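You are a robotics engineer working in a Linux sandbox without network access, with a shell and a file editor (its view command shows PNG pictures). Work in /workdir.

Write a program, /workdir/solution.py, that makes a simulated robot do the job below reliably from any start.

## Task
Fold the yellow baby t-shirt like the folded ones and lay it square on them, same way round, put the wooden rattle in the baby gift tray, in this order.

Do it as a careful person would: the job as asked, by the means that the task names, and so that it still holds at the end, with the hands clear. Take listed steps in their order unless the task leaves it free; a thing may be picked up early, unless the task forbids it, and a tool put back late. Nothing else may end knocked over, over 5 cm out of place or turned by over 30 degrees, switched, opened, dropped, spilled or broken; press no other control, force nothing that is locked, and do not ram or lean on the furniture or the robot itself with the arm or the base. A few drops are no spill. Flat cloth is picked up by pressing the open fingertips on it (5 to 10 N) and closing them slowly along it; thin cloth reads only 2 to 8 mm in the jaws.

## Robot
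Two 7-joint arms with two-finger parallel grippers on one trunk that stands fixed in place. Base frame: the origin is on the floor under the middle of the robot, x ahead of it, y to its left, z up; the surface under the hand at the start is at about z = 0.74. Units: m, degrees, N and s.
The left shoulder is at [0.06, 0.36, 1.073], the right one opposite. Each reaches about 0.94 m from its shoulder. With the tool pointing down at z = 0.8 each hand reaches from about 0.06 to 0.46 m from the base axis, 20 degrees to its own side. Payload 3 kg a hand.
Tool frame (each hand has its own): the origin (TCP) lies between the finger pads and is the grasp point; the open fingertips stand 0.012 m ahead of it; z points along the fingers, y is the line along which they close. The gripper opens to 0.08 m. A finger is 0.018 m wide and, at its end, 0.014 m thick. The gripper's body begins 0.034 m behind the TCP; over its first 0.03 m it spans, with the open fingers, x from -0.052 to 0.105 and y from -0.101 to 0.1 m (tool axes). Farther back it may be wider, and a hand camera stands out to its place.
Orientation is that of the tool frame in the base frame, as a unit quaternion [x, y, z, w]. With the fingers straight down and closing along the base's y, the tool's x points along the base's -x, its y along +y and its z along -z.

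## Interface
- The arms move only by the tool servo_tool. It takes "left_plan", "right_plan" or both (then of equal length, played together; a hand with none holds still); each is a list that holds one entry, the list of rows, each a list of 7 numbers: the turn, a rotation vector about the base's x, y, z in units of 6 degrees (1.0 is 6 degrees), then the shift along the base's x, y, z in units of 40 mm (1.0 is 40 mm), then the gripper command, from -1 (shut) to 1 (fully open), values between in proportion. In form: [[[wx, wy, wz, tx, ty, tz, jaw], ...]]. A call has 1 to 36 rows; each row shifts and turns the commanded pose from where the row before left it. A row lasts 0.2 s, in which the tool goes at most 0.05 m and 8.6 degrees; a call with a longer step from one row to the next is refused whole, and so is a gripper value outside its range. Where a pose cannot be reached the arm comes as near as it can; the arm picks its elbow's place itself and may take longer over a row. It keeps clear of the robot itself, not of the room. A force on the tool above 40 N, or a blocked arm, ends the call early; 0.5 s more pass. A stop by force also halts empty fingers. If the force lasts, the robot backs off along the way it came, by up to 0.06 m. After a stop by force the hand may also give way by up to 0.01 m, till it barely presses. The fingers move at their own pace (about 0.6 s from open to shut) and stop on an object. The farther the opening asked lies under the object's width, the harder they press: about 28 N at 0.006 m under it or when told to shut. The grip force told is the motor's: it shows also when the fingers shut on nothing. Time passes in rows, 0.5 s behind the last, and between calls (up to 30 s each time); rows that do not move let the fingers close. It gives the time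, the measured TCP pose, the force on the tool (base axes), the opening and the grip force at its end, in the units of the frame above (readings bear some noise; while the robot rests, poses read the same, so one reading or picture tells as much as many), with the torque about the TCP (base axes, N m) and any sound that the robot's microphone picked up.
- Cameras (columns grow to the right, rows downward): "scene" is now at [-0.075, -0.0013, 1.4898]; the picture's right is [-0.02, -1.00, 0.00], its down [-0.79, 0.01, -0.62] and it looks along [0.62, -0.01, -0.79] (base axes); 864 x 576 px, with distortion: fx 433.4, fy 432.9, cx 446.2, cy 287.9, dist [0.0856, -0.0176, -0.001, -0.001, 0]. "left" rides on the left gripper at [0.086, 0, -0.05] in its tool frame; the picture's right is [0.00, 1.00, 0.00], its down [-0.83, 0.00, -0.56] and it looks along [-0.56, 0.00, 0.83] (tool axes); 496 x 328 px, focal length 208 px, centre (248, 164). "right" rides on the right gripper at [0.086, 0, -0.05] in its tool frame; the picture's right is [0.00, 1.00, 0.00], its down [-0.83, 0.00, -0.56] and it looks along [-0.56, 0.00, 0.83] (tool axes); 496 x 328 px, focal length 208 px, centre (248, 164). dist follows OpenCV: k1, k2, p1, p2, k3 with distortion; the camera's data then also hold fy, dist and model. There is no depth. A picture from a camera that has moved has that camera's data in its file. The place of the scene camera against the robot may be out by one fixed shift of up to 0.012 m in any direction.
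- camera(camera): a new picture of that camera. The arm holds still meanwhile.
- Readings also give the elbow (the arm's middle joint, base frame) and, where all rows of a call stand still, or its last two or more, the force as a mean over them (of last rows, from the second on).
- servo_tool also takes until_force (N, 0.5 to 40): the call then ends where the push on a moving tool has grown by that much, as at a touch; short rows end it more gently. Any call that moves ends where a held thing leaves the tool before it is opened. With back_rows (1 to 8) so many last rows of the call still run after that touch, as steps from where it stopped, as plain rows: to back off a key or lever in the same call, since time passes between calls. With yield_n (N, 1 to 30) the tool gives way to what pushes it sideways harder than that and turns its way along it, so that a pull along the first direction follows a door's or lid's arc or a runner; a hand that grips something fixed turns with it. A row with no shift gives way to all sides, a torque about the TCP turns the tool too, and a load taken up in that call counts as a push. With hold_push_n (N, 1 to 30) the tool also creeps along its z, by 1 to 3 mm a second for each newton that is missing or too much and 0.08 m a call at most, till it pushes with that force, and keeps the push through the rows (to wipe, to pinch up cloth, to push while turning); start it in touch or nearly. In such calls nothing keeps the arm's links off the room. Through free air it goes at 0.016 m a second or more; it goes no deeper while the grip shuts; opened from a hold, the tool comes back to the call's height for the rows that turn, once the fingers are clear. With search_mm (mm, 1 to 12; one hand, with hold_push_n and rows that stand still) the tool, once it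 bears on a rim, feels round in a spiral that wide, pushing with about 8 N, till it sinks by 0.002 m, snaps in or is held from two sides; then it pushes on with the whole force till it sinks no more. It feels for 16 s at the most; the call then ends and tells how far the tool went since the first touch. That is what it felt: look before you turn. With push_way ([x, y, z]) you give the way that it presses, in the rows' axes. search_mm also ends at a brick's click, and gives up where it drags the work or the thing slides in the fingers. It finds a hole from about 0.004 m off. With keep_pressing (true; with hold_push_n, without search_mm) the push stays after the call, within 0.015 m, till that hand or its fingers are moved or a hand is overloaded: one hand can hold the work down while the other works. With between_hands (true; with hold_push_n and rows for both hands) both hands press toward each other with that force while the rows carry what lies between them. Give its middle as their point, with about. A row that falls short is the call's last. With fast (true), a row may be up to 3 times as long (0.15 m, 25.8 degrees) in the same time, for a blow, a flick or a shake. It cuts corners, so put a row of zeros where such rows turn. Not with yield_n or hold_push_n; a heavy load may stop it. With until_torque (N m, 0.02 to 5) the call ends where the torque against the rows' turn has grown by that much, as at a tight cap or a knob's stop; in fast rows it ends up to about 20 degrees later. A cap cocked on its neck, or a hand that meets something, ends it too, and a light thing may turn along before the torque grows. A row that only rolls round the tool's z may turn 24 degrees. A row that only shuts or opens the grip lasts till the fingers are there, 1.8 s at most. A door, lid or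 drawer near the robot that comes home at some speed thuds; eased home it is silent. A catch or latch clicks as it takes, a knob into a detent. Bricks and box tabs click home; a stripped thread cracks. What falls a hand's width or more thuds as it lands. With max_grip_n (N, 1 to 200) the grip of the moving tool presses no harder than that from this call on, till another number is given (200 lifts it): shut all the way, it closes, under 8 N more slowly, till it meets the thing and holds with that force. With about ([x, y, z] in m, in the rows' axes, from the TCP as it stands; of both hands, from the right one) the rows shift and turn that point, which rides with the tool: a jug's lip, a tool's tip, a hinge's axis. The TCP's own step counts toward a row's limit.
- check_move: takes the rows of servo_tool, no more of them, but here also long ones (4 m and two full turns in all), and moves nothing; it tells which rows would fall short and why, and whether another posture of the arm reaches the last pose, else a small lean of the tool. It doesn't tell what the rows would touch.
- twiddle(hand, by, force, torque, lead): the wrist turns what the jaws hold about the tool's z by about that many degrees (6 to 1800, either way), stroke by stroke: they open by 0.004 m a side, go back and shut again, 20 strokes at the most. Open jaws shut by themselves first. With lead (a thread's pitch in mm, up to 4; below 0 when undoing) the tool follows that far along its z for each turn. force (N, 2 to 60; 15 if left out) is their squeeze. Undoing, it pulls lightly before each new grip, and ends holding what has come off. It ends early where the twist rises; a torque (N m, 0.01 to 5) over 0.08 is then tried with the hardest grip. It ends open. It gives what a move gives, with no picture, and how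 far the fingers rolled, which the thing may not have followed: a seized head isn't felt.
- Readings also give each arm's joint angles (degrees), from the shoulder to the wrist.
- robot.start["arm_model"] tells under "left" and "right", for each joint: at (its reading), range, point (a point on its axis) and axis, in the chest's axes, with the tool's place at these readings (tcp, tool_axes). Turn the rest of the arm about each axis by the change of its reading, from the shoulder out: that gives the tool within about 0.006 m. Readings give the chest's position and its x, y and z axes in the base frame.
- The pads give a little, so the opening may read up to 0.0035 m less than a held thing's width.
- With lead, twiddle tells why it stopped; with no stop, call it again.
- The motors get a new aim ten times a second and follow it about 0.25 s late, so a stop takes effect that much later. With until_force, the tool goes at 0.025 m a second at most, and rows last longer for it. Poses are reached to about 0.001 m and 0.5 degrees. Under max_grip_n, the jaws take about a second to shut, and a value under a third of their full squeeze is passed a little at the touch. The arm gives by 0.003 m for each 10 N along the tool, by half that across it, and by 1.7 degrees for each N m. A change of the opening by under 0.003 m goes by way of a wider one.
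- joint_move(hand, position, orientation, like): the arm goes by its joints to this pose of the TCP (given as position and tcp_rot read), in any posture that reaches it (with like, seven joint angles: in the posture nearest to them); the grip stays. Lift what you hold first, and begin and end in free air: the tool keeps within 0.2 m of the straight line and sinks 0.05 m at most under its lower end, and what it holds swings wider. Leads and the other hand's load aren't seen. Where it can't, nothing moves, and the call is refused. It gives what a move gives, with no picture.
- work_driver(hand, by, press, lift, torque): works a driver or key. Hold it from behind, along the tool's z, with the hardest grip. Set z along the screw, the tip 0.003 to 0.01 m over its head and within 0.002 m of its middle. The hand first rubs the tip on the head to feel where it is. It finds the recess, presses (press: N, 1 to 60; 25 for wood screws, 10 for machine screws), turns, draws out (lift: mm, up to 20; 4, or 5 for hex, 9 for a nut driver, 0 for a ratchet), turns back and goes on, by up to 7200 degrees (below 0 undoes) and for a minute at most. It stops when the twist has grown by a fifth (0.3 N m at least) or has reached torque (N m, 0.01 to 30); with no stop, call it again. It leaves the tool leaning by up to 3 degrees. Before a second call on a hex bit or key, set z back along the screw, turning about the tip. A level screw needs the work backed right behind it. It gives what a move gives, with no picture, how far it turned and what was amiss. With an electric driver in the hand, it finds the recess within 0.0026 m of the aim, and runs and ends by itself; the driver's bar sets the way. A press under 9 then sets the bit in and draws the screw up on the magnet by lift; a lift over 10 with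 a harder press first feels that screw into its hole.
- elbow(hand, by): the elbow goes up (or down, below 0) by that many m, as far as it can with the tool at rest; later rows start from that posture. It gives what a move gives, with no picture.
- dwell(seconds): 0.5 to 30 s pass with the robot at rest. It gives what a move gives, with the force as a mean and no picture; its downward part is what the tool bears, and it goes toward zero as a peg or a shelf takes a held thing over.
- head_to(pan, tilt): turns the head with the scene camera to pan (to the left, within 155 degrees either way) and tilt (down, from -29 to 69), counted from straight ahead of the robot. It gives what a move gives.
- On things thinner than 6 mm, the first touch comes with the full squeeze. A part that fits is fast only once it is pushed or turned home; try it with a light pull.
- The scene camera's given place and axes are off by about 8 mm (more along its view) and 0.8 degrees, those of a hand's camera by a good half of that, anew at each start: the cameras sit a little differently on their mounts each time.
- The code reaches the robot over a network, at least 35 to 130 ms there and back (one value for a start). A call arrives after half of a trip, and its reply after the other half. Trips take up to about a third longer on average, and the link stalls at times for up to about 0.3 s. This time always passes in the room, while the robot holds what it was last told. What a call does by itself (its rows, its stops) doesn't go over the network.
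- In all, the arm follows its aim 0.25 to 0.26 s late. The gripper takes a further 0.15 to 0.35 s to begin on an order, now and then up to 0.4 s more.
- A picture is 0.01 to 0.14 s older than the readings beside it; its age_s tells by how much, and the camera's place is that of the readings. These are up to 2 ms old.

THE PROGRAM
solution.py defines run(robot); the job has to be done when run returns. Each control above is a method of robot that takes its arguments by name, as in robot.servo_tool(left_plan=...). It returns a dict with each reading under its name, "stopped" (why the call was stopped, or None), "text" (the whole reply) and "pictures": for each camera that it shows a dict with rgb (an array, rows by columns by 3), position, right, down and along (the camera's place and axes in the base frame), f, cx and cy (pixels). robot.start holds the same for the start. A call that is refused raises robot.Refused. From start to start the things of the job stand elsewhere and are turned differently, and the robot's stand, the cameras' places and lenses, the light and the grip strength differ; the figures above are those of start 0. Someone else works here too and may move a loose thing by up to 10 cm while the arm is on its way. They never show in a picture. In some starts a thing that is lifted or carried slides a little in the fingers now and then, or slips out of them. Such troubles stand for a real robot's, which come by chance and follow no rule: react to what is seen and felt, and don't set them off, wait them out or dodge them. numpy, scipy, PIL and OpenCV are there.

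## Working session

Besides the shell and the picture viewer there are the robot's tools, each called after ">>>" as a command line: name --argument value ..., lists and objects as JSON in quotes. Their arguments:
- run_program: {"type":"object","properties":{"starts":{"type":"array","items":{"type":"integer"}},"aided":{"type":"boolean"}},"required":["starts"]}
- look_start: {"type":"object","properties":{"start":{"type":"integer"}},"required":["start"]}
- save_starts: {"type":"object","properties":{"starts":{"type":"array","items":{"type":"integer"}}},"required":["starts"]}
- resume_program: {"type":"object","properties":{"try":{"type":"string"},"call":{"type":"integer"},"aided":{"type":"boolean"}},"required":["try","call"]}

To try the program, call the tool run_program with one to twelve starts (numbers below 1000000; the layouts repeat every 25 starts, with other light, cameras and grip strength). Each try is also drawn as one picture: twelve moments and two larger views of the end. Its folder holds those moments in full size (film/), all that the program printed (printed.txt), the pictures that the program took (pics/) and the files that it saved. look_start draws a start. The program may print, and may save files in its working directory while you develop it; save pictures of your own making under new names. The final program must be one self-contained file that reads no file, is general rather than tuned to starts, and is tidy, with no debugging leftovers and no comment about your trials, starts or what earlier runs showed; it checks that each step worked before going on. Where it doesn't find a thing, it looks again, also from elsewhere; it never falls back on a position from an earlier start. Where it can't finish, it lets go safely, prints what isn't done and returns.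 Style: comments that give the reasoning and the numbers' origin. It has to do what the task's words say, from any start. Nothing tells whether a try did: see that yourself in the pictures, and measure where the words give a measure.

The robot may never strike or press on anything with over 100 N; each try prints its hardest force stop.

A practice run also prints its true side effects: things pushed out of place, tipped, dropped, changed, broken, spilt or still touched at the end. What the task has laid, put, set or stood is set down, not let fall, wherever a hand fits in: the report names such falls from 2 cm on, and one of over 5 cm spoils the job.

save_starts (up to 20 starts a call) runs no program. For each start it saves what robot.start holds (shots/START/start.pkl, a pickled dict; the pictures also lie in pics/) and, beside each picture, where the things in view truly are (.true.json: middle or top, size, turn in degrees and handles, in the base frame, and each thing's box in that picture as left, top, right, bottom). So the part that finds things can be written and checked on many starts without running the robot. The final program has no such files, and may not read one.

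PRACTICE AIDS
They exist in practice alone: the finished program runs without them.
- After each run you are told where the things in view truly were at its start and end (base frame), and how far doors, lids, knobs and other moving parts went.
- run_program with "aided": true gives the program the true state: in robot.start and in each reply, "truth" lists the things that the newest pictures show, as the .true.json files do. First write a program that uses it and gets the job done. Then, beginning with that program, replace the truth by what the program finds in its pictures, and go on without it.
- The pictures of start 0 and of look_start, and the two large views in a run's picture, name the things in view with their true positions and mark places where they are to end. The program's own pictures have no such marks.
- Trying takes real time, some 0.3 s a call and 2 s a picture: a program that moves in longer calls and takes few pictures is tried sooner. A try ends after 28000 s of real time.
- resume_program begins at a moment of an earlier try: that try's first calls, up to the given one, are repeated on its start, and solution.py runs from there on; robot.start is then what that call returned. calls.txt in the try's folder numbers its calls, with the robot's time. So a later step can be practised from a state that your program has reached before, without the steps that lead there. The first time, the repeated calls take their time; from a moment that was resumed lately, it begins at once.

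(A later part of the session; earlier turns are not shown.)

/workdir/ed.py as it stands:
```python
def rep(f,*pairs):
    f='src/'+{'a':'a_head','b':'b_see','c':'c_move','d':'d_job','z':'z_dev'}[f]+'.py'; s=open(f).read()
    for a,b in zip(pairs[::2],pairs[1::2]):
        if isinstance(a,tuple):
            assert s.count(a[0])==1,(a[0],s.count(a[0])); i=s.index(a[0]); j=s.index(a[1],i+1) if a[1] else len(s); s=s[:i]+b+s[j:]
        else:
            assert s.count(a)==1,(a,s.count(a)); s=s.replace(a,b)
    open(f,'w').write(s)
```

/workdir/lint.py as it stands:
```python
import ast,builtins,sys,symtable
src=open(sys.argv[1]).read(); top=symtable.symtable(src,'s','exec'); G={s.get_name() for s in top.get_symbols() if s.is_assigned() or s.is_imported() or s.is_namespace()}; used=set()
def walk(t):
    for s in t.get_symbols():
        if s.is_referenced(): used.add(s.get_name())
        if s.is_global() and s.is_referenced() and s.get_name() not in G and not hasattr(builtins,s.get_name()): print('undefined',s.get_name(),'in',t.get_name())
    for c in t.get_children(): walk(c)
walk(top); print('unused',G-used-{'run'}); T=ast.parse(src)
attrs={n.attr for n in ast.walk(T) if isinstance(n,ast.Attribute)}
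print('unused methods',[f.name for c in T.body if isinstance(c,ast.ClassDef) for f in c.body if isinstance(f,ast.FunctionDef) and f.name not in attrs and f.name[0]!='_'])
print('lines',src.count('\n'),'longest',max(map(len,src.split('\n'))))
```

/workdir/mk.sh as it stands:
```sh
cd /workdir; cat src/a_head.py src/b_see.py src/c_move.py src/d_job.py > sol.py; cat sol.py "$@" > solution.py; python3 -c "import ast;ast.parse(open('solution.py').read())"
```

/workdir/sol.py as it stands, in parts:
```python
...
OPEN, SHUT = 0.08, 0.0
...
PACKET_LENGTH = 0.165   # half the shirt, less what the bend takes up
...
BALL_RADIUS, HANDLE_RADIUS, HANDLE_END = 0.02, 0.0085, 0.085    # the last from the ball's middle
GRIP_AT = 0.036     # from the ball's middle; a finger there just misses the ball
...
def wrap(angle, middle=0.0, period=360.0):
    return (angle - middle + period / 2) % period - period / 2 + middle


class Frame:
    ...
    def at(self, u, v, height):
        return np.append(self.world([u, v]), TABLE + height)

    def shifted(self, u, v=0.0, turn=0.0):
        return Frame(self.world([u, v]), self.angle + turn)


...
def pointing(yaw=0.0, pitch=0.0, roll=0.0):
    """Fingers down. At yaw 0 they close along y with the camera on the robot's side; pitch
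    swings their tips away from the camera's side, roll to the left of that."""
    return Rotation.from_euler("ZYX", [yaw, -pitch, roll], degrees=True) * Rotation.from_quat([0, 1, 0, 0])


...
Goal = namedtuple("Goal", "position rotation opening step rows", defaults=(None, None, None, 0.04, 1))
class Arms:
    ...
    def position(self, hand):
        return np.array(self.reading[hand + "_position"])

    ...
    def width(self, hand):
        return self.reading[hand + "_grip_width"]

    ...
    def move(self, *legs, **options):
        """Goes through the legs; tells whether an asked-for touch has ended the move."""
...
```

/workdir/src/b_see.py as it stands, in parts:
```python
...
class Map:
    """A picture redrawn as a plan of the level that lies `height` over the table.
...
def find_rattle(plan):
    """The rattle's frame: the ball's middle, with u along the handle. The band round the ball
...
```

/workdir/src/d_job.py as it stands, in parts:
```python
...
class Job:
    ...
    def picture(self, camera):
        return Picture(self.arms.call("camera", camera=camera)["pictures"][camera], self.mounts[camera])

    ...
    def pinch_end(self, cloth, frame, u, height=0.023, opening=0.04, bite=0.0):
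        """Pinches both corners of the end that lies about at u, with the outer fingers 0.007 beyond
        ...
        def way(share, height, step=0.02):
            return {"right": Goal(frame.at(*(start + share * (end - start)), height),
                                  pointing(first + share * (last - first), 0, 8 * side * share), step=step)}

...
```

```bash
cd /workdir && sed -n 108,275p src/d_job.py
```

```text
            self.mounts["scene"][:3] = np.cross(seen, known) @ plan.picture.axes

    def over_tray(self, points, margin):
        return np.all(np.abs(self.tray.local(points)) < (TRAY_LENGTH / 2 + margin, TRAY_WIDTH / 2 + margin), axis=-1)

    # ---- Holding cloth.

    def pinch(self, cloth, spots, height=0.023, opening=0.04, bite=0.0, doubt=0.0):
        """Pinches the cloth at a (frame, rotation) for each hand; the frame's u points into the cloth.
        Bare table stops the TCP 0.012 over it, so the way down from height is gone by force. The cloth
        may lie higher by as much as doubt. A hand that gets less thickness than bite tries once more."""
        def over(level, step=0.04):
            # Tilted a little, the outer finger stands on the table and the cloth cannot slide under it.
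            return {hand: Goal(spot.at(0, 0, level), tilted(rotation, spot.axes[0], 3), opening, step)
                    for hand, (spot, rotation) in spots.items()}

        if len(spots) == 1:
            self.arms.park("left")
        else:
            # The hands turn while they are still well apart. Each forearm bulges 0.135 inward at the
            # wrist, so for work close together the elbows go out, which turns the bulges to the back.
            self.arms.move({hand: goal._replace(position=goal.position + (-0.03, 0.12 * SIDE[hand], 0))
                            for hand, goal in over(height + 0.16).items()})
            if np.linalg.norm(spots["left"][0].origin - spots["right"][0].origin) < 0.155:
                self.arms.swing_elbow("left", 35)
                self.arms.swing_elbow("right", 20)
        self.arms.move(over(height + 0.1 + doubt / 2))
        if not cloth.still_lies(self.picture("right"), spots["right"][0].origin):
            raise Trouble("the shirt has been moved")
        for _ in range(3):
            self.arms.move(over(height + doubt + 0.03), over(height + doubt + 0.012, 0.015))
            self.arms.move(over(height, 0.015), until_force=10)
            # A hard squeeze makes thin cloth cling to the pads; a gentle one stalls on thick folds.
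            still = {hand: Goal(rows=2) for hand in spots}
            self.arms.move(still, {hand: Goal(opening=SHUT) for hand in spots}, still, hold_push_n=8, max_grip_n=7)
            if any(self.arms.width(hand) > 0.007 for hand in spots):
                self.arms.move(still, still, max_grip_n=14)
            if any(self.arms.width(hand) > 0.013 for hand in spots):      # the whole packet reads under 0.01
                raise Trouble("the fingers have caught more than the cloth")
            # A hand that has caught little or nothing takes a deeper bite.
            spots = {hand: (spot.shifted(0.003 if self.arms.holds(hand) else 0.006), rotation)
                     for hand, (spot, rotation) in spots.items()
                     if not self.arms.holds(hand) or self.arms.width(hand) < bite}
            if not spots:
                return
            bite = 0.0
            with suppress(Trouble):     # what it barely holds may slide out before it opens
                self.arms.move({hand: Goal(self.arms.position(hand) + (0, 0, 0.008)) for hand in spots})
            self.arms.move({hand: Goal(opening=0.014, rows=3) for hand in spots})
            self.arms.lift(spots, height + doubt + 0.04)
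        raise Trouble("the fingers have not caught the cloth")

    @staticmethod
    def pair(frame, half, u, height, tilt=0.0, step=0.025):
        """Both hands side by side, closing along u and tilted towards it. Back to back, with their
        cameras outward and leaning apart, they come near enough to each other for the folded shirt."""
        way = 1 if abs(wrap(frame.angle)) < 90 else -1
        apart = np.degrees(np.arcsin((0.136 - half) / WRIST_BACK))      # the wrists need 0.272 between them
        # Where there is room, the arm that reaches across leans more; at 25 degrees a camera meets the table.
        across = np.clip(40 * frame.origin[1], -5, 5) * (apart < 15)
        goals = {}
        for hand, side in SIDE.items():
            rotation = pointing(wrap(frame.angle, 0, 180) - 90 * side, np.clip(apart - side * across, 0, 22))
            goals[hand] = Goal(frame.at(u, way * side * half, height), tilted(rotation, frame.axes[0], tilt), step=step)
        return goals

    def sweep(self, frame, half, *stations, step=0.025):
        """Takes the pair of hands through stations of (u, height) or (u, height, tilt)."""
        self.arms.move(*(self.pair(frame, half, *station, step=step) for station in stations))

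    def release(self, opening):
        self.arms.move({hand: Goal(opening=opening, rows=2) for hand in HANDS})

    def pinch_end(self, cloth, frame, u, height=0.023, opening=0.04, bite=0.0):
        """Pinches both corners of the end that lies about at u, with the outer fingers 0.007 beyond
        it. Gives the frame of that end and half the distance between the hands."""
        inside = frame.shifted(u - 0.025)
        left, right = (cloth.edge(inside.shifted(0, 0, turn)) for turn in (90, -90))
        # The grippers' bodies reach 0.052 towards each other.
        inside, half = inside.shifted(-0.01, (left - right) / 2), max((left + right) / 2 - 0.014, 0.058)
        goals = self.pair(inside, half, 0, 0)
        lanes = {hand: Frame(goal.position, frame.angle) for hand, goal in goals.items()}
        ends = {hand: cloth.edge(Frame(0.85 * lane.origin + 0.15 * inside.origin, frame.angle), 0.012)
                for hand, lane in lanes.items()}
        end = np.mean(list(ends.values()))
        # As nearly abreast as the bites allow, since bringing them abreast later skews the cloth.
        edges = {hand: lanes[hand].shifted(np.clip(end, ends[hand] - 0.003, ends[hand] + 0.003)) for hand in HANDS}
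        spots = {hand: (edges[hand].shifted(0.007 - opening / 2, 0, 180), goals[hand].rotation) for hand in HANDS}
        self.pinch(cloth, spots, height, opening, bite)
        return inside.shifted(end), half

    # ---- Laying the shirt out.

    def shake_out(self, cloth):
        """Lifts the shirt by its leftmost corner, shakes it and draws it out to the right, which also
        makes its sides change places."""
        spots = [tip.shifted(0.017) for _, tip, bend in sharp_corners(cloth) if bend > 35]
        spots = [spot for spot in spots if can_pinch("right", spot.origin) and not self.over_tray(spot.origin, 0.04)]
        if not spots:
            # Near the tray's rim the fingers might take that along, so cloth on the tray is taken well inside.
            cloth = self.see_stacked()
            inner = cloth.plan.points[cloth.plan.morph(cloth.mask, cv2.MORPH_ERODE, 0.04)]
            inner = inner[self.over_tray(inner, -0.06)]
            spots = [Frame(point, -90) for point in inner[::50] if can_pinch("right", point)]
        if not spots:
            raise Trouble("the shirt lies out of reach")
        spot = max(spots, key=lambda spot: spot.origin[1])
        self.pinch(cloth, {"right": (spot, pointing(wrap(spot.angle + 90, 30, 180)))},
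                   doubt=0.07 * self.over_tray(spot.origin, 0.1))

        def over(v, height, step=0.04):
            return {"right": Goal(self.bench.at(0.17, v, height), pointing(self.bench.angle), step=step)}

        # It hangs 0.42 long at most.
        self.arms.move({"right": Goal(spot.at(0.05, 0, 0.4), step=0.03)}, over(0.05, 0.5))
        self.arms.move(*[over(0.05, 0.45, 0.05), over(0.05, 0.5, 0.05)] * 4)
        self.arms.move(over(0.17, 0.4), over(0.12, 0.3), over(-0.16, 0.06), over(-0.19, 0.03, 0.02))
        self.arms.move({"right": Goal(opening=0.04, rows=2)}, over(-0.19, 0.16))

    def spread(self, cloth, corners):
        """Takes the heap by two corners, stretches it and draws it out on the table. Gives the
        places where the corners have been laid."""
        spots, bench = {}, self.spread_bench
        for hand, corner in corners.items():
            corner = Frame(corner.origin, corner.angle)
            inward = np.sign(corner.local(cloth.points.mean(0)))
            # An open finger reaches 0.034 from the TCP, and has to miss the tray's rim.
            for _ in range(15):
                if self.over_tray(corner.world([0, -0.034 * inward[1]]), 0.008):
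                    corner = corner.shifted(0, 0.002 * inward[1])
            spots[hand] = corner.shifted(0, 0, 90 * inward[1]), pointing(corner.angle, 8 * inward[0])
        self.pinch(cloth, spots)
        middle = (spots["left"][0].origin + spots["right"][0].origin) / 2
        half = np.linalg.norm(spots["left"][0].origin - middle)
        wider = max(min(0.11 / half, 1.15), 0.95)       # no two corners are nearer than 0.22 along the cloth

        def raised(left, right, step):
            return {hand: Goal(np.append(middle + wider * (spots[hand][0].origin - middle), TABLE + height),
                               tilted(pointing(corners[hand].angle), middle - spots[hand][0].origin, 9), step=step)
                    for hand, height in zip(HANDS, (left, right))}

        # Each corner is turned to open towards the other hand, so that the cloth is not wrung.
        yaws = {hand: np.clip(corner.angle + wrap(bench.angle - 90 * SIDE[hand] - corner.inward), -75, 75)
                for hand, corner in corners.items()}

        def abreast(u, half, height, step=0.03):
            return {hand: Goal(bench.at(u, side * half, height), pointing(yaws[hand], 0, -5 * side), step=step)
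                    for hand, side in SIDE.items()}

        def span():
            # Half the distance between the hands, less what they go on after the cloth comes taut.
            return np.linalg.norm(self.arms.position("left") - self.arms.position("right")) / 2 - 0.008

        # Lifted slack and lopsided, whatever lies across the line between the hands slides off it.
        self.arms.move(raised(0.08, 0.11, 0.02))
        taut = self.arms.move(raised(0.23, 0.39, 0.03), until_force=4)
        self.arms.move(abreast(0.14, span() if taut else max(span(), 0.125), 0.36))
        self.arms.move(abreast(0.14, SLEEVE_TIP[1] + 0.01, 0.36, 0.005), until_force=3, max_grip_n=15)
        half = span()
        # Held by its sleeves it hangs about 0.27 long. Once it touches, the hands go forward as they sink.
        self.arms.move(abreast(0.03, half, 0.29), abreast(0.07, half, 0.24), abreast(0.27, half, 0.06),
                       abreast(0.3, half, 0.03, 0.02))
        self.arms.move({hand: Goal(opening=0.04, rows=2) for hand in HANDS}, abreast(0.3, half, 0.16))
        self.arms.snap()
        return {hand: bench.world([0.3, SIDE[hand] * half]) for hand in HANDS}

    def open_up(self, cloth, last):
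        """One move towards bringing the hem to light. last is what spread gave the time before."""
```

```bash
cd /workdir && cat src/c_move.py src/z_dev.py
```

```text
# -------------------------------------------------------------------------------- moving

# What is left out stays as it is. step is the way a row (0.2 s) goes at most, rows their least number.
Goal = namedtuple("Goal", "position rotation opening step rows", defaults=(None, None, None, 0.04, 1))


class Arms:
    """Moves the hands along legs, each a dict of Goals by hand, and keeps the latest readings."""

    def __init__(self, robot):
        self.robot, self.reading = robot, robot.start
        self.opening = dict.fromkeys(HANDS, OPEN)

    def call(self, control, **arguments):
        try:
            reply = getattr(self.robot, control)(**arguments)
        except self.robot.Refused as refusal:
            raise Trouble(f"{control} was refused: {refusal}") from None
        if "left_position" in reply:
            self.reading = reply
        return reply

    def position(self, hand):
        return np.array(self.reading[hand + "_position"])

    def rotation(self, hand):
        return Rotation.from_quat(self.reading[hand + "_tcp_rot"])

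    def width(self, hand):
        return self.reading[hand + "_grip_width"]

    def holds(self, hand):
        """Empty jaws read 0, and a single layer of cloth over 0.001."""
        return self.opening[hand] == SHUT and self.width(hand) > 0.0008

    def move(self, *legs, **options):
        """Goes through the legs; tells whether an asked-for touch has ended the move."""
        hands = [hand for hand in HANDS if any(hand in leg for leg in legs)]
        now = {hand: Goal(self.position(hand), self.rotation(hand), self.opening[hand]) for hand in hands}
        rows = {hand: [] for hand in hands}
        for leg in legs:
            changes, count = {}, 1
            for hand in hands:
                last, asked = now[hand], leg.get(hand, Goal())
                goal = Goal(*(old if new is None else new for old, new in zip(last, asked)))
                if asked.position is not None and asked.rotation is not None:
                    goal = goal._replace(rotation=lean_to_reach(hand, goal.position, goal.rotation))
                turn = (goal.rotation * last.rotation.inv()).as_rotvec(degrees=True)
                shift = goal.position - last.position
                count = max(count, goal.rows, np.linalg.norm(shift) / goal.step, np.linalg.norm(turn) / 7.5)
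                now[hand], changes[hand] = goal, np.append(turn / 6, shift / 0.04)      # in the rows' units
            count = int(np.ceil(count))
            for hand in hands:
                rows[hand] += [(changes[hand] / count).tolist() + [2 * now[hand].opening / OPEN - 1]] * count
        for first in range(0, len(rows[hands[0]]), MAX_ROWS):
            held = [hand for hand in hands if self.holds(hand)]
            plans = {hand: rows[hand][first:first + MAX_ROWS] for hand in hands}
            reply = self.call("servo_tool", **{hand + "_plan": [plans[hand]] for hand in hands}, **options)
            for hand in hands:
                self.opening[hand] = (plans[hand][-1][6] + 1) * OPEN / 2
            if any(self.opening[hand] == SHUT and not self.holds(hand) for hand in held):
                raise Trouble("a hand has lost its hold")
            if reply["stopped"] and "as was asked" in reply["stopped"]:
                return True
            if reply["stopped"]:
                raise Trouble(reply["stopped"])
        if "hold_push_n" not in options:
            for hand in hands:
                if np.linalg.norm(self.position(hand) - now[hand].position) > 0.02:
                    raise Trouble(f"the {hand} hand has not got to its goal")
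        return False

    def lift(self, hands, height):
        """Straight up, for those that are lower."""
        leg = {hand: Goal(self.level(hand, height)) for hand in hands if self.position(hand)[2] < TABLE + height - 0.02}
        if leg:
            self.move(leg)

    def level(self, hand, height):
        """The point straight over or under the TCP."""
        return np.append(self.position(hand)[:2], TABLE + height)

    def swing_elbow(self, hand, outward=0):
        """Gives the upper arm's roll that angle and leaves the tool where it is. For free air."""
        model, now = self.robot.start["arm_model"][hand], self.reading[hand + "_joint angles"]

        def tool(angles):
            points, turns = model["tcp"] + 0.2 * np.eye(4, 3), np.subtract(angles, model["at"])
            for point, axis, turn in reversed(list(zip(model["point"], model["axis"], turns))):
                points = Rotation.from_rotvec(np.multiply(axis, turn), degrees=True).apply(points - point) + point
            return points.ravel()

        aim, upright = tool(now), [0, 0, 0, 125, 0, 55, np.clip(now[6], -150, 60)]
        posture = least_squares(lambda angles: np.append(tool(angles) - aim, 0.001 * (angles[2] - outward)),
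                                upright, bounds=np.transpose(model["range"])).x
        with suppress(Trouble):     # if it is refused, the present posture has to do
            self.call("joint_move", hand=hand, position=self.position(hand).tolist(),
                      orientation=self.rotation(hand).as_quat().tolist(), like=posture.tolist())

    def straighten(self, hand):
        """The elbow drifts round from move to move, which costs reach; this brings it back on top."""
        angles = self.reading[hand + "_joint angles"]
        if abs(angles[2]) > 45 or abs(angles[4]) > 70:
            self.swing_elbow(hand)

    def park(self, *hands):
        """Takes empty hands up and out to the side, out of the cameras' and each other's way."""
        away = [hand for hand in hands or HANDS if np.linalg.norm(self.position(hand) - PARKED[hand]) > 0.02]
        if away:
            self.lift(away, 0.16)
            # They turn only once they are some way apart.
            self.move({hand: Goal((self.position(hand) * 2 + PARKED[hand]) / 3) for hand in away},
                      {hand: Goal(PARKED[hand], pointing(), OPEN) for hand in away})
        for hand in away:
            self.straighten(hand)

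    def snap(self):
        """Cloth that has been squeezed may cling to a pad; shutting and opening the jaws once more frees it."""
        self.move(*(dict.fromkeys(HANDS, Goal(opening=opening, rows=3)) for opening in (SHUT, OPEN)), max_grip_n=200)

    def let_go(self):
        """Sets down what is still held, opens the hands and takes them away, each as far as it goes."""
        held = [hand for hand in HANDS if self.holds(hand)]
        if held:
            with suppress(Trouble):
                self.move({hand: Goal(self.level(hand, 0.02), step=0.005) for hand in held}, until_force=3)
        with suppress(Trouble):
            self.move({hand: Goal(opening=np.clip(self.width(hand) + 0.014, 0.03, OPEN), rows=3) for hand in HANDS})
            self.lift(HANDS, 0.16)
            self.snap()
        for hand in HANDS:
            try:
                self.park(hand)
            except Trouble:     # where rows get stuck, another posture may get away
                with suppress(Trouble):
                    self.call("joint_move", hand=hand, position=PARKED[hand].tolist(),
                              orientation=pointing().as_quat().tolist())




# ======== development wrapper
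import pickle, time, traceback, functools
np.set_printoptions(precision=3, suppress=True, linewidth=200)
_LOG = open('log.txt', 'w'); _PICS = []; _STK = []
def log(*a): print(*a, file=_LOG); _LOG.flush()
Frame.__repr__ = lambda s: 'F(%.3f,%.3f,%.1f)' % (*s.origin, s.angle)
_call = Arms.call; _N = [0]
def call(s, control, **k):
    r = _call(s, control, **k); _N[0] += 1
    for l in r['text'].split('\n'):
        if not l.startswith(('left_', 'right_', 'time', 'chest', 'head pan', 'taken', 'left joints', 'right joints', 'stops so far', 'stopped in')) and 'as was asked' not in l: log('  TXT', _N[0], l[:300])
    if control == 'camera':
        _PICS.append(dict(n=_N[0], cam=k['camera'], tag='/'.join(_STK), data=r['pictures'][k['camera']], truth=r.get('truth'), mount=_J[0].mounts[k['camera']]))
        for t in r.get('truth') or []:
            if 'own_corners' in t and k['camera'] != 'scene' and _J[0].bench and not {'open_up', 'see_stack', 'rattle', 'pinch', 'turn_in'} & set(_STK):
                f = _J[0].stack if t['centre'][2] > 0.78 else _J[0].bench
                log('  true', _N[0], *['(%d,%d,%d)' % (*np.round(1000 * f.local(p)), round(1000 * (p[2] - TABLE))) for p in t['own_corners'] + [t['neck']]], 'top', round(t['top_z'] - TABLE, 3), t['lies_open'])
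    elif 'left_position' in r:
        log('   .', _N[0], 't', r['time'], '/'.join(_STK[-2:]), *[f"| {h[0]} {np.array(r[h+'_position'])} F{r[h+'_wrist_force']} w{r[h+'_grip_width']} g{r[h+'_grasp_force']} q{np.round(r[h+'_joint angles']).astype(int).tolist()}" for h in HANDS if h + '_plan' in k])
    return r
Arms.call = call; _J = []
_init = Job.__init__
def init(s, robot): _init(s, robot); _J.append(s)
Job.__init__ = init
_tinit = Trouble.__init__
def tinit(s, *a): Exception.__init__(s, *a); log('TROUBLE', _N[0], '/'.join(_STK), *a)
Trouble.__init__ = tinit
def traced(name, f):
    def g(s, *a, **k):
        _STK.append(name)
        if name not in ('pinch', 'see_shirt', 'lies_open', 'see_stack'): log('>', _N[0], name, *[x for x in a if isinstance(x, (Frame, str))])
        try:
            r = f(s, *a, **k)
            if name == 'open_up': log('  bench', s.bench, s.spread_bench, 'stack', s.stack, 'tray', s.tray)
            if name == 'short_sleeves': log('  open', r, getattr(s, 'cover', ''))
            return r
        finally:
            _STK.pop()
            if name == 'pinch': log('  pinched', _N[0], *[(h[0], s.arms.position(h).round(4).tolist()[2], s.arms.width(h), s.arms.reading[h + '_grasp_force']) for h in a[1]])
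    return g
for _n in 'survey pinch spread turn_over short_sleeves brush_out see_shirt see_stack fold_side turn_in fold_up carry rattle shake_out twist open_up'.split():
    if hasattr(Job, _n): setattr(Job, _n, traced(_n, getattr(Job, _n)))
_fs = find_sleeve
def find_sleeve(c, f, side):
    r = _fs(c, f, side)
    if not r[1]: log('  sleeve short', _N[0], side, '/'.join(_STK))
    return r
_run = run
def run(robot):
    t0 = time.time()
    try: _run(robot)
    except Exception: log(*traceback.format_exc().strip().split('\n')[-4:])
    finally:
        log('END', _N[0], 'real', round(time.time() - t0))
        for p in _PICS: p['data'] = dict(p['data'], rgb=cv2.imencode('.png', np.asarray(p['data']['rgb']))[1])
        pickle.dump(dict(pics=_PICS, job={k: (v.origin, v.angle) if isinstance(v, Frame) else v for k, v in vars(_J[0]).items() if k in ('mounts', 'stack', 'tray', 'bench')}), open('pics.pkl', 'wb'))

_POS = {0: [0.5839, 0.2941, 1.0589, 0.5642, -0.2495, 0.9918, 0.4334, 0.4462, 0.2879], 1: [0.5522, 0.3072, 1.0206, 0.4974, -0.185, 1.0432, 0.384, 0.4462, 0.2879], 2: [0.4542, 0.4466, 1.0268, 0.6174, -0.0373, 1.0915, 0.3736, 0.4462, 0.2879], 3: [0.6252, 0.1977, 1.0019, 0.4644, -0.2481, 1.0612, 0.3731, 0.4462, 0.2879], 4: [0.5452, 0.2665, 0.9951, 0.5938, -0.2263, 1.0321, 0.4081, 0.4462, 0.2879], 5: [0.642, 0.2162, 1.0693, 0.539, -0.3383, 1.0701, 0.386, 0.4462, 0.2879], 6: [0.4783, 0.2045, 1.0335, 0.5759, -0.2809, 1.0718, 0.3839, 0.4462, 0.2879], 7: [0.6768, 0.1352, 1.0234, 0.5362, -0.3189, 1.093, 0.4386, 0.4462, 0.2879], 8: [0.5947, 0.3636, 1.0995, 0.6197, -0.1673, 1.0293, 0.3472, 0.4462, 0.2879], 9: [0.521, 0.2241, 1.0041, 0.4395, -0.2712, 1.01, 0.3931, 0.4462, 0.2879], 10: [0.6185, 0.2141, 1.0745, 0.5384, -0.2311, 1.078, 0.3242, 0.4462, 0.2879], 11: [0.6274, 0.2452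, 0.9924, 0.5558, -0.3664, 1.0692, 0.3107, 0.4462, 0.2879], 12: [0.4707, 0.2654, 1.0227, 0.6238, -0.2906, 1.0101, 0.4086, 0.4462, 0.2879], 13: [0.557, 0.2825, 1.0813, 0.5416, -0.1903, 1.089, 0.416, 0.4462, 0.2879], 14: [0.59, 0.1693, 1.0405, 0.5239, -0.2635, 1.0433, 0.3864, 0.4462, 0.2879], 25: [0.5777, 0.3156, 1.0313, 0.5026, -0.2149, 1.0341, 0.4063, 0.4462, 0.2879], 26: [0.6359, 0.2856, 1.0627, 0.575, -0.2626, 1.0658, 0.3299, 0.4462, 0.2879], 27: [0.5678, 0.4037, 1.028, 0.4837, -0.0393, 1.0189, 0.3199, 0.4462, 0.2879], 28: [0.5893, 0.2264, 1.0386, 0.5132, -0.2337, 1.0776, 0.355, 0.4462, 0.2879], 29: [0.4861, 0.2392, 1.0784, 0.5242, -0.2191, 1.0897, 0.357, 0.4462, 0.2879], 30: [0.4725, 0.2076, 1.0875, 0.5404, -0.2694, 1.0088, 0.3733, 0.4462, 0.2879], 31: [0.5764, 0.1824, 1.0399, 0.579, -0.2671, 1.0784, 0.414, 0.4462, 0.2879], 32: [0.6748, 0.1476, 1.0387, 0.4785, -0.3723, 1.0045, 0.3537, 0.4462, 0.2879], 33: [0.5262, 0.3629, 1.0248, 0.5363, -0.183, 1.0858, 0.3723, 0.4462, 0.2879], 34: [0.6341, 0.2895, 1.0547, 0.5166, -0.2272, 1.0102, 0.4382, 0.4462, 0.2879], 35: [0.5162, 0.1829, 1.0541, 0.4952, -0.2728, 1.0735, 0.4025, 0.4462, 0.2879], 36: [0.5368, 0.1149, 1.0709, 0.4577, -0.2362, 1.07, 0.3761, 0.4462, 0.2879], 37: [0.5079, 0.2991, 1.037, 0.6352, -0.1885, 1.0641, 0.3075, 0.4462, 0.2879], 38: [0.5963, 0.2512, 0.9932, 0.5865, -0.243, 1.0209, 0.3443, 0.4462, 0.2879], 39: [0.5357, 0.2663, 1.0002, 0.6269, -0.2392, 1.0241, 0.4356, 0.4462, 0.2879]}
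def which_start(robot):
    c = robot.start['pictures']['scene']
    p = np.concatenate([robot.start['left_position'], robot.start['right_position'], [c['f'] / 1000, c['cx'] / 1000, c['cy'] / 1000]])
    n = min(_POS, key=lambda n: np.abs(p - _POS[n]).sum())
    return n if np.abs(p - _POS[n]).sum() < 0.01 else -100
```

```bash
cd /workdir && cat src/b_see.py
```

```text
# -------------------------------------------------------------------------------- seeing

class Picture:
    """A picture with its camera's pose; mount is a small turn and shift in the camera's axes."""

    def __init__(self, data, mount=np.zeros(6)):
        self.data = data
        axes = np.column_stack([data["right"], data["down"], data["along"]])
        self.axes = axes @ Rotation.from_rotvec(mount[:3]).as_matrix()
        self.position = np.asarray(data["position"]) + axes @ mount[3:]

    def pixels(self, points):
        seen = (points - self.position) @ self.axes
        depth = np.maximum(seen[..., 2], 1e-3)
        x, y = seen[..., 0] / depth, seen[..., 1] / depth
        if self.data.get("dist") is not None:
            k1, k2, p1, p2, k3 = self.data["dist"]
            r2 = np.minimum(x * x + y * y, 3.0)     # the polynomial only holds inside the picture
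            gain = 1 + r2 * (k1 + r2 * (k2 + r2 * k3))
            x, y = (x * gain + 2 * p1 * x * y + p2 * (r2 + 2 * x * x),
                    y * gain + 2 * p2 * x * y + p1 * (r2 + 2 * y * y))
        return self.data["cx"] + self.data["f"] * x, self.data["cy"] + self.data.get("fy", self.data["f"]) * y

    def hits(self, rays, z):
        """Where rays, given in the camera's axes, meet the level z."""
        rays = rays @ self.axes.T
        return (self.position + rays * ((z - self.position[2]) / rays[:, 2:]))[:, :2]


class Map:
    """A picture redrawn as a plan of the level that lies `height` over the table.

    Rows run along x and columns along y. Colours are logarithms of ratios to the table's own
    colour in the same picture, which takes out the light and the camera's cast.
    """

    def __init__(self, picture, height, middle, half, cell=0.001, wood=None):
        self.picture, self.height, self.cell = picture, height, cell
        half = np.broadcast_to(half, 2)
        self.corner = np.asarray(middle[:2]) - half
        self.points = self.world(np.moveaxis(np.indices((2 * half / cell).astype(int)), 0, -1))
        rgb, self.valid = self.sample(self.points, TABLE + height)
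        if wood is None:        # most of what lies in reach before the robot is bare table
            colours, seen = self.sample(np.moveaxis(np.mgrid[0.38:0.95:0.01, -0.5:0.4:0.01], 0, -1), TABLE)
            if seen.sum() < 100:
                raise Trouble("the table is not in the picture")
            # The shirt may fill half the view, but it is over 1.4 times as bright.
            wood = np.median(colours[seen & (colours[..., 1] < 1.3 * np.percentile(colours[seen, 1], 25))], axis=0)
        self.wood = wood
        red, green, blue = np.moveaxis(np.log((rgb + 4) / (wood + 4)), -1, 0)
        self.redness, self.yellowness, self.brightness = (
            np.where(self.valid, layer, 0).astype(np.float32) for layer in (red - green, green - blue, green))

    def sample(self, points, z):
        x, y = self.picture.pixels(np.dstack([points, np.full(points.shape[:2], z)]))
        image = np.asarray(self.picture.data["rgb"], np.float32)
        valid = (x >= 0) & (x <= image.shape[1] - 1) & (y >= 0) & (y <= image.shape[0] - 1)
        return cv2.remap(image, x.astype(np.float32), y.astype(np.float32), cv2.INTER_LINEAR), valid

    def world(self, cells):
        return self.corner + np.asarray(cells) * self.cell

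    def read(self, layer, points):
        cells = np.moveaxis((np.asarray(points) - self.corner) / self.cell, -1, 0)
        return ndimage.map_coordinates(np.asarray(layer, np.float32), cells, order=1)

    def blur(self, layer, size):
        return cv2.GaussianBlur(layer, (0, 0), size / self.cell)

    def morph(self, mask, operation, size):
        kernel = cv2.getStructuringElement(cv2.MORPH_ELLIPSE, (2 * round(size / self.cell / 2) + 1,) * 2)
        return cv2.morphologyEx(mask.astype(np.uint8), operation, kernel) > 0

    def fill(self, polygon):
        cells = np.round((polygon - self.corner) / self.cell)[:, ::-1].astype(np.int32)
        return cv2.fillPoly(np.zeros(self.valid.shape, np.uint8), [cells], 1) > 0

    def area(self, mask):
        return mask.sum() * self.cell ** 2

    def largest(self, mask, weight=None):
        labels, count = ndimage.label(mask)
        if not count:
            return mask
        sizes = ndimage.sum(mask if weight is None else weight, labels, range(1, count + 1))
        return ndimage.binary_fill_holes(labels == 1 + np.argmax(sizes))

    def patches(self, mask, least, most):
        labels, count = ndimage.label(ndimage.binary_fill_holes(mask))
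        return [labels == label for label in range(1, count + 1) if least < self.area(labels == label) < most]

    def outline(self, mask):
        contours, _ = cv2.findContours(mask.astype(np.uint8), cv2.RETR_EXTERNAL, cv2.CHAIN_APPROX_NONE)
        points = self.world(max(contours, key=len)[:, 0, ::-1])
        return along(ndimage.gaussian_filter1d(points, 1.5, axis=0, mode="wrap"), spacing=0.001)

    def hidden(self):
        """What a hand's camera does not show: its open fingers fill the picture's lower corners."""
        x, y = self.picture.pixels(np.dstack([self.points, np.full(self.valid.shape, TABLE + self.height)]))
        return ~self.valid | (y > 220) & (np.abs(x - self.picture.data["cx"]) > 68)

    def yellow(self):
        """The shirt is 0.32 yellower than the table, no redder and much brighter; pale wood
        is at most 0.2 yellower, and redder."""
        yellowness, redness = self.blur(self.yellowness, 0.001), self.blur(self.redness, 0.002)
        mask = (yellowness - 1.5 * np.maximum(redness, 0) > 0.18) & (redness > -0.17) & (self.brightness > -0.6)
        mask = self.morph(self.morph(mask, cv2.MORPH_OPEN, 0.004), cv2.MORPH_CLOSE, 0.006)
        return self.largest(mask, (yellowness > 0.25) & (self.brightness > 0))

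    def green(self):
        """The top folded shirt is 0.28 less red than the table and, unlike leaves, brighter."""
        return (self.blur(self.redness, 0.0015) < -0.16) & (self.brightness > -0.15) & (np.abs(self.yellowness) < 0.2)


class Cloth:
    """The yellow shirt as a map shows it."""

    def __init__(self, plan, mask=None):
        self.plan, self.mask = plan, plan.yellow() if mask is None else mask
        self.area = plan.area(self.mask)
        if self.area < 0.008:       # even in a heap it covers three times as much
            raise Trouble("the yellow shirt is not in view")
        self.points = plan.points[self.mask]
        self.outline = plan.outline(self.mask)
        self.middle = (self.outline.min(0) + self.outline.max(0)) / 2

    def mask_in(self, plan):
        return self.plan.read(self.mask, plan.points) > 0.5

    def covers(self, polygon):
        inside = self.plan.fill(polygon)
        return self.mask[inside].sum() / max(inside.sum(), 1)

    def fit(self, shape, frame):
        """The frame, near the given one, in which the shape fits the cloth best."""
        model = along(shape)
        middle = frame.local(self.points.mean(0))
        guesses = [frame] + [frame.shifted(*middle, turn).shifted(*-model.mean(0)) for turn in (-15, 0, 15)]
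        finest = 0.004 if shape[:, 1].max() > SHIRT_HALF_WIDTH else 0.02    # seams are exact, folds are not
        return max((fit_outline(model, self.outline, guess, finest) for guess in guesses), key=lambda fit: fit[1])[0]

    def matches(self, shape, frame):
        """Whether the cloth fills the shape, with no more than a corner's tip (6 square cm) lying
        over a finger's width outside it."""
        # Two cuffs turned over cost the open shirt 0.07 of its area, and a side fold that lies a finger's
        # width too deep costs 0.12. A packet fills over 0.9 of its shape, a crumpled ball less.
        least = 0.91 if shape is OPEN_SHAPE else 0.88 if shape is PACKET else 0.78
        polygon = frame.world(shape)
        beyond = self.mask & ~self.plan.morph(self.plan.fill(polygon), cv2.MORPH_DILATE, 2 * 0.018)
        return self.covers(polygon) > least and self.plan.area(beyond) < 0.0006

    def still_lies(self, picture, place):
        """Whether a close picture shows the cloth round a place where it was. Thick folds seen aslant
        shift by up to 0.015; the white print and what the dark fingers hide tell nothing."""
        plan = Map(picture, self.plan.height, place, 0.07, 0.002, self.plan.wood)
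        was = self.mask_in(plan)
        plain = was & (self.plan.read(self.plan.blur(self.plan.yellowness, 0.002), plan.points) > 0.1)
        sure = plan.morph(plain, cv2.MORPH_ERODE, 0.016) | plan.morph(~was, cv2.MORPH_ERODE, 0.03)
        sure &= plan.valid & (plan.brightness > -0.6)
        return plan.area(sure & (was != plan.yellow())) < 0.0008

    def edge(self, frame, width=0.016):
        """How far the cloth runs on along the frame's u, in a lane as wide as a finger."""
        steps = np.arange(0, 0.4, 0.001)
        lanes = np.stack(np.meshgrid(steps, np.linspace(-width / 2, width / 2, 9)), -1)
        return float(np.median(steps[np.argmax(self.plan.read(self.mask, frame.world(lanes)) < 0.5, axis=1)]))

    def flower(self):
        """The middle of the white print on the front (0.06 across), or None."""
        inner = self.plan.morph(self.mask, cv2.MORPH_ERODE, 0.008)
        white = self.plan.largest(inner & (self.plan.blur(self.plan.yellowness, 0.002) < 0)
                                  & (self.plan.brightness > np.median(self.plan.brightness[self.mask])))
        return self.plan.points[white].mean(0) if self.plan.area(white) > 0.0008 else None


def fit_mount(pictures):
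    """Finds how a hand camera sits on its mount, from pictures taken at one spot with the hand
    turned: only the true mount puts each detail at the same place in all of them."""
    first = Picture(pictures[0])
    level = TABLE + 0.015       # details lie between the table and the top of the things on it
    plans = [Map(Picture(data), level - TABLE, first.position + [0.08, 0, 0], (0.2, 0.3), 0.002) for data in pictures]
    greys = [np.clip(128 + 200 * (plan.blur(plan.brightness, 0.002) - plan.blur(plan.brightness, 0.02)), 0, 255)
             .astype(np.uint8) for plan in plans]
    pairs = []
    for other in range(1, len(plans)):
        both = plans[0].morph(plans[0].valid & plans[other].valid, cv2.MORPH_ERODE, 0.06)
        start = cv2.goodFeaturesToTrack(greys[0], 200, 0.02, 6, mask=both.astype(np.uint8), blockSize=7)
        if start is None:
            continue
        end, found, _ = cv2.calcOpticalFlowPyrLK(greys[0], greys[other], start, None, winSize=(17, 17), maxLevel=2)
        back, _, _ = cv2.calcOpticalFlowPyrLK(greys[other], greys[0], end, None, winSize=(17, 17), maxLevel=2)
        good = ((found > 0) & (np.linalg.norm(back - start, axis=2) < 0.3)
                & (np.linalg.norm(end - start, axis=2) < 10))[:, 0]
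        pairs.append([(pictures[k], (np.column_stack([plans[k].world(cells[good, 0, ::-1]), np.full(good.sum(), level)])
                                     - plans[k].picture.position) @ plans[k].picture.axes)
                      for k, cells in ((0, start), (other, end))])
    spread = np.array([0.008] * 3 + [0.004] * 3)    # the mounts' stated error, in rad and m

    def misfit(scaled):
        gaps = [Picture(a, scaled * spread).hits(rays_a, level) - Picture(b, scaled * spread).hits(rays_b, level)
                for (a, rays_a), (b, rays_b) in pairs]
        return np.concatenate([gap.ravel() / 0.001 for gap in gaps] + [scaled])

    rough = least_squares(misfit, np.zeros(6), loss="soft_l1").x
    return least_squares(misfit, rough, loss="cauchy").x * spread


def find_stack(plan):
    """The frame of the top folded shirt."""
    green, model, size, fits = plan.green(), along(STACKED), STACK_LENGTH * STACK_WIDTH, []
    for mask in plan.patches(plan.morph(green, cv2.MORPH_OPEN, 0.012), 0.6 * size, 1.25 * size):
        middle, outline = plan.points[mask].mean(0), plan.outline(mask)
        # Its print sits off the middle, away from the collar.
        white = plan.largest(plan.morph(mask, cv2.MORPH_ERODE, 0.02) & ~green, plan.brightness)
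        angles = [heading(middle - plan.points[white].mean(0))] if plan.area(white) > 0.0005 else range(0, 360, 30)
        fits += [fit_outline(model, outline, Frame(middle, angle)) for angle in angles]
    frame, share = max(fits, key=lambda fit: fit[1], default=(None, 0))
    if share < 0.6:
        raise Trouble("the folded shirts are not in view")
    return frame


def find_tray(plan, near, play):
    """The tray's frame, within play (along u and v) of a frame near it. Its rim shows as a thin bright line."""
    ridge = np.clip(plan.blur(plan.brightness, 0.0015) - plan.blur(plan.brightness, 0.006), -0.15, 0.15)
    u, v = TRAY_LENGTH / 2 - 0.003, TRAY_WIDTH / 2 - 0.003      # the middle of the rim
    rim = along(box(-u, u, -v, v), spacing=0.008)
    shifts = np.mgrid[-play[0]:play[0] + 0.001:0.002, -play[1]:play[1] + 0.001:0.002].reshape(2, -1).T
    fits = []
    for turn in range(-8, 9):
        frame = near.shifted(0, 0, turn)
        scores = plan.read(ridge, frame.world(rim + shifts[:, None])).mean(1)
        fits.append((scores.max(), frame.shifted(*shifts[scores.argmax()])))
    score, frame = max(fits, key=lambda fit: fit[0])
    if score < 0.07:        # half of what the whole rim gives
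        raise Trouble("the tray is not in view")
    return frame


def find_rattle(plan):
    """The rattle's frame: the ball's middle, with u along the handle. The band round the ball
    is 0.26 redder and 0.29 less yellow than the table; roses are bluer, red paint is darker."""
    redness, yellowness = plan.blur(plan.redness, 0.0015), plan.blur(plan.yellowness, 0.0015)
    pink = ((redness > 0.08) & (redness < 0.45) & (redness - yellowness > 0.25) & (redness + yellowness > -0.2)
            & (yellowness < -0.05) & (plan.brightness > -0.35))
    # The rattle's wood is brighter and redder than the table's. Its ball and its handle each have to
    # stand out from a border 0.008 wide.
    wood = np.clip(plan.brightness + 2 * plan.redness + np.maximum(plan.yellowness, 0), -0.3, 0.9)
    grid = np.mgrid[-0.032:0.098:0.002, -0.031:0.032:0.002].reshape(2, -1).T
    depth = np.minimum(np.linalg.norm(grid, axis=1) - BALL_RADIUS - 0.002, np.hypot(
        grid[:, 0] - np.clip(grid[:, 0], 0, HANDLE_END - HANDLE_RADIUS), grid[:, 1]) - HANDLE_RADIUS)
    grid, depth = grid[depth < 0.008], depth[depth < 0.008]
    parts = [np.where(depth < 0, 1 / np.sum(part & (depth < 0)), -1 / np.sum(part & (depth >= 0))) * part
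             for part in (grid[:, 0] < 0.028, grid[:, 0] >= 0.028)]

    def contrasts(frame):
        # The handle slopes down to the table, so the map shows its end nearer to the camera.
        points, eye = frame.world(grid), plan.picture.position
        sunk = (BALL_RADIUS - HANDLE_RADIUS) * np.maximum(grid[:, :1], 0) / HANDLE_END
        return np.array(parts) @ plan.read(wood, points + (eye[:2] - points) * sunk / (eye[2] - TABLE))

    fits = []
    for band in plan.patches(plan.morph(pink, cv2.MORPH_CLOSE, 0.008), 0.00008, 0.0015):    # about 0.04 by 0.012
        frame = max((Frame(plan.points[band].mean(0), angle) for angle in range(0, 360, 5)),
                    key=lambda f: contrasts(f).sum())
        for step in (0.004, 0.004, 0.002, 0.002, 0.002, 0.001, 0.001, 0.001):
            frame = max((frame.shifted(u * step, v * step, turn * step * 1000) for u in (-1, 0, 1)
                         for v in (-1, 0, 1) for turn in (-1, 0, 1)), key=lambda f: contrasts(f).sum())
        fits.append((contrasts(frame).min(), frame))
    score, frame = max(fits, key=lambda fit: fit[0], default=(0, None))
    if score < 0.15:
        raise Trouble("the rattle is not in view")
    return frame


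Corner = namedtuple("Corner", "origin angle inward")


def can_pinch(hand, place):
    """In reach with a lean of up to 20 degrees, and not right under the robot's chest."""
    return place[0] > 0.28 and overreach(hand, np.append(place, TABLE), pointing()) < 0.075


def sharp_corners(cloth):
    """The outline's corners as (index, frame with u along the bisector into the cloth, bend)."""
    outline = cloth.outline
    ahead, behind = (unit(np.roll(outline, shift, 0) - outline) for shift in (-14, 14))
    inward = unit(ahead + behind)
    bend = 180 - np.degrees(np.arccos(np.clip(np.sum(ahead * behind, 1), -1, 1)))
    bend *= cloth.plan.read(cloth.mask, outline + 0.006 * inward) > 0.5
    return [(k, Frame(outline[k], heading(inward[k])), bend[k])
            for k in np.flatnonzero((bend == ndimage.maximum_filter1d(bend, 31, mode="wrap")) & (bend > 20))]


def far_corners(cloth):
    """Pairs of sharp corners of a heap, those far apart first. Each corner has the spot to pinch,
    the yaw that closes the fingers along its straighter edge, and the heading into the cloth."""
    outline = cloth.outline
    corners = []
    for k, tip, bend in sharp_corners(cloth):
        edges = []
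        for way in (1, -1):
            run = outline[(k + way * np.arange(5, 50)) % len(outline)]
            _, spread, axes = np.linalg.svd(run - run.mean(0), full_matrices=False)
            yaw = wrap(heading(axes[0]) + 90, 0, 180)
            edges.append((spread[1] / spread[0] + abs(yaw) / 900, yaw))     # of equals, the lesser turn
        corners.append((Corner(tip.world([0.018, 0]), min(edges)[1], tip.angle), min(bend, 75)))
    # Two upright hands need 0.16 between them, and the arms must not cross.
    pairs = [(np.linalg.norm(a.origin - b.origin) + 0.0008 * (bend_a + bend_b), a, b)
             for a, bend_a in corners for b, bend_b in corners
             if a.origin[1] > b.origin[1] + 0.05 and np.linalg.norm(a.origin - b.origin) > 0.16
             and can_pinch("left", a.origin) and can_pinch("right", b.origin)]
    return [{"left": a, "right": b} for _, a, b in sorted(pairs, key=lambda pair: -pair[0])]


def find_hem(cloth):
    """The shirt's frame as its hem gives it, or None: a straight edge of the body's width
    between two square corners. A sleeve and a shoulder can mimic up to 0.85 of that."""
    u, v = SHIRT_LENGTH, SHIRT_HALF_WIDTH
    model = along([(u - 0.08, v), (u, v), (u, -v), (u - 0.08, -v)], closed=False, spacing=0.004)
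    fits = []
    for angle in range(0, 360, 20):
        frame = Frame(cloth.points.mean(0), angle)
        frame, share = fit_outline(model, cloth.outline, frame.shifted(cloth.edge(frame, 0.1) - u))
        beside = max(cloth.covers(frame.world(box(u - 0.06, u, v + 0.015, v + 0.04) * (1, side))) for side in (1, -1))
        if cloth.covers(frame.world(box(u - 0.08, u, -v, v))) > 0.85 and beside < 0.3:
            fits.append((share, frame))
    share, frame = max(fits, key=lambda fit: fit[0], default=(0, None))
    return frame if share > 0.86 else None


def find_sleeve(cloth, frame, side):
    """A sleeve's frame (the middle of its cuff, u pointing out of it), and whether it lies open.
    Over 0.95 of an open sleeve's outline fits, and at most 0.85 of one that is folded over."""
    model = along(np.array(OPEN_HALF[len(COLLAR):-1] + [(0.22, SHIRT_HALF_WIDTH)]) * (1, side), closed=False)
    own, share = fit_outline(model, cloth.outline, frame)
    cuff = np.subtract(SLEEVE_HEEL, SLEEVE_TIP)
    (u, v), is_open = SLEEVE_TIP + cuff / 2, share > 0.91
    return (own if is_open else frame).shifted(u, side * v, side * (90 + heading(cuff))), is_open


def choose_bench(plan, cloth, tray):
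    """Where to lay the shirt out, collar towards the robot: on bare table, with room for the
    hands beside the sleeves, and with the hem in reach of both arms. A second frame, beside it
    if need be, has room for the shirt spread the other way round."""
    yellowness, redness, brightness = (plan.blur(layer, 0.006)      # this evens out the wood's grain
                                       for layer in (plan.yellowness, plan.redness, plan.brightness))
    # The floor is 0.24 less yellow than the table; the table's near edge runs across the view.
    floor = np.median(yellowness[:, np.abs(plan.points[0, :, 1]) < 0.25], axis=1) < -0.1
    near_edge = plan.points[floor & (plan.points[:, 0, 0] < cloth.middle[0]), 0, 0].max(initial=plan.corner[0]) + 0.015
    things = (np.abs(yellowness) > 0.16) | (np.abs(redness) > 0.14)
    things |= np.abs(brightness - plan.blur(brightness, 0.03)) > 0.3
    things &= ~plan.morph(cloth.mask_in(plan), cv2.MORPH_DILATE, 0.05) & (plan.points[..., 0] > near_edge + 0.1)
    things |= plan.fill(tray.world(box(-TRAY_LENGTH / 2, TRAY_LENGTH / 2, -TRAY_WIDTH / 2, TRAY_WIDTH / 2)))
    distance = np.float32(ndimage.distance_transform_edt(~things) - ndimage.distance_transform_edt(things)) * plan.cell
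    outline = along(OPEN_SHAPE, spacing=0.01)
    footprint = np.vstack([outline, outline * (1, 0.6), outline * (1, 0.2)])

    def room(frame, points):
        return plan.read(distance, frame.world(points)).min()

    def cost(frame):
        stretch = max(overreach(hand, frame.at(SHIRT_LENGTH, side * (FOLD_AT - 0.006), 0.015),
                                pointing(frame.angle - 90 * side, 15)) for hand, side in SIDE.items())
        # Nearer than 0.29 to a shoulder's axis, the elbow cannot bend far enough.
        cramp = 0.29 - min(np.linalg.norm(frame.origin - SHOULDER[hand][:2]) for hand in HANDS)
        lacks = (2 * (0.03 - room(frame, footprint)),
                 -room(frame, [(0.17, 0.265), (0.17, -0.265)]),     # the grippers' outer ends at the cuffs
                 2 * (near_edge + 0.025 - frame.origin[0]), stretch + 0.01, 2 * cramp)
        likes = (frame.angle / 1200, (frame.origin[0] - 0.36) / 8, frame.origin[1] / 40)    # straight before the robot
        return np.sum(np.maximum(lacks, 0) ** 2) + np.sum(np.square(likes))

    best = min((Frame((x, y), 0) for x in np.arange(0.26, 0.46, 0.04) for y in np.arange(-0.4, 0.41, 0.02)), key=cost)
    for step in (0.02, 0.01, 0.01, 0.01, 0.005, 0.005):
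        best = min((best.shifted(u * step, v * step, turn * step * 300) for u in (-1, 0, 1)
                    for v in (-1, 0, 1) for turn in (-1, 0, 1)), key=cost)
    if room(best, footprint) < 0:
        raise Trouble("there is no room on the table to fold the shirt")
    fingers = along(box(0.27, 0.33, -0.235, 0.235), spacing=0.01)     # where they set the stretched sleeves down
    shift = max(np.arange(-0.08, 0.081, 0.005),
                key=lambda v: min(room(best.shifted(0, v), fingers), 0.015) - abs(v) / 10)
    return best, best.shifted(0, shift)
```

```bash
cd /workdir && cp -r src old/src_049 && cat > p.py <<'EOF'
from ed import rep
rep('d',
'''        fold, half = self.pinch_end(cloth, frame, PACKET_LENGTH, level + 0.027, 0.035, 0.004)
''',
'''        # A bite under 0.0048 thick lacks a layer, whose corner would swing out on the way.
        fold, half = self.pinch_end(cloth, frame, PACKET_LENGTH, level + 0.027, 0.035, 0.0048)
''',
'''        for height in (0.16, 0.08):
            yaw = wrap(rattle.angle, yaw, 180)
            self.arms.move({hand: Goal(rattle.at(GRIP_AT, 0, height), pointing(yaw), OPEN)}, {hand: Goal()})
            rattle = find_rattle(Map(self.picture(hand), BALL_RADIUS, rattle.origin, 0.2))
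''',
'''        for height in (0.16, 0.08):
            yaw = wrap(rattle.angle, yaw, 180)
            self.arms.move({hand: Goal(rattle.at(GRIP_AT, 0, height), pointing(yaw), OPEN)}, {hand: Goal()})
            rattle = find_rattle(Map(self.picture(hand), BALL_RADIUS, rattle.origin, 0.2))
''',
'''        if not HANDLE_RADIUS < self.arms.width(hand) < 3 * HANDLE_RADIUS:
''',
'''        if abs(self.arms.width(hand) - 2 * HANDLE_RADIUS) > 0.0035:     # by so much the pads give
''')
EOF
python3 p.py; grep -n "rattle" runs/047_*/log.txt | grep TROUBLE; grep -n "rattle" runs/049_*/log.txt | grep TROUBLE
```

```text
runs/047_start30/log.txt:132:TROUBLE 135 rattle a hand has lost its hold
runs/049_start30/log.txt:147:TROUBLE 151 rattle the rattle does not lie in the tray
runs/049_start30/log.txt:161:TROUBLE 167 rattle the rattle does not lie in the tray
runs/049_start38/log.txt:142:TROUBLE 145 rattle the rattle does not lie in the tray
runs/049_start38/log.txt:149:TROUBLE 153 rattle the rattle is not in view
runs/049_start38/log.txt:157:TROUBLE 162 rattle the rattle is not in view
```

```bash
cd /workdir && cat > p.py <<'EOF'
from ed import rep
rep('d',
'''        for height in (0.16, 0.08):
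            yaw = wrap(rattle.angle, yaw, 180)
            self.arms.move({hand: Goal(rattle.at(GRIP_AT, 0, height), pointing(yaw), OPEN)}, {hand: Goal()})
            rattle = find_rattle(Map(self.picture(hand), BALL_RADIUS, rattle.origin, 0.2))
        grip, yaw = rattle.shifted(GRIP_AT), wrap(rattle.angle, yaw, 180)
        if np.linalg.norm(grip.origin - self.arms.position(hand)[:2]) > 0.02:
''',
'''        seen = False
        for height in (0.16, 0.08):
            yaw = wrap(rattle.angle, yaw, 180)
            self.arms.move({hand: Goal(rattle.at(GRIP_AT, 0, height), pointing(yaw), OPEN)}, {hand: Goal()})
            with suppress(Trouble):     # from close by, the hand's shadow may hide it
                rattle, seen = find_rattle(Map(self.picture(hand), BALL_RADIUS, rattle.origin, 0.2)), True
        grip, yaw = rattle.shifted(GRIP_AT), wrap(rattle.angle, yaw, 180)
        if not seen or np.linalg.norm(grip.origin - self.arms.position(hand)[:2]) > 0.02:
'''.replace("from close by, the hand's shadow may hide it", "on wood like its own, one of the looks may miss it"),
'''        if abs(self.arms.width(hand) - 2 * HANDLE_RADIUS) > 0.0035:     # by so much the pads give
''',
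'''        if abs(self.arms.width(hand) - 2 * HANDLE_RADIUS) > 0.003:      # about what the pads give
''')
EOF
python3 p.py; echo "" > x.py; bash mk.sh; python3 lint.py sol.py; python3 mock.py sol_pre sol runs/048_start304 | tail -5; cmp sol.py solution.py && wc solution.py; awk 'length>120' solution.py
```

```text
unused set()
unused methods []
lines 1213 longest 120
runs/048_start304 146 146 0.0027709940508664765
 1213  8333 69069 solution.py
```

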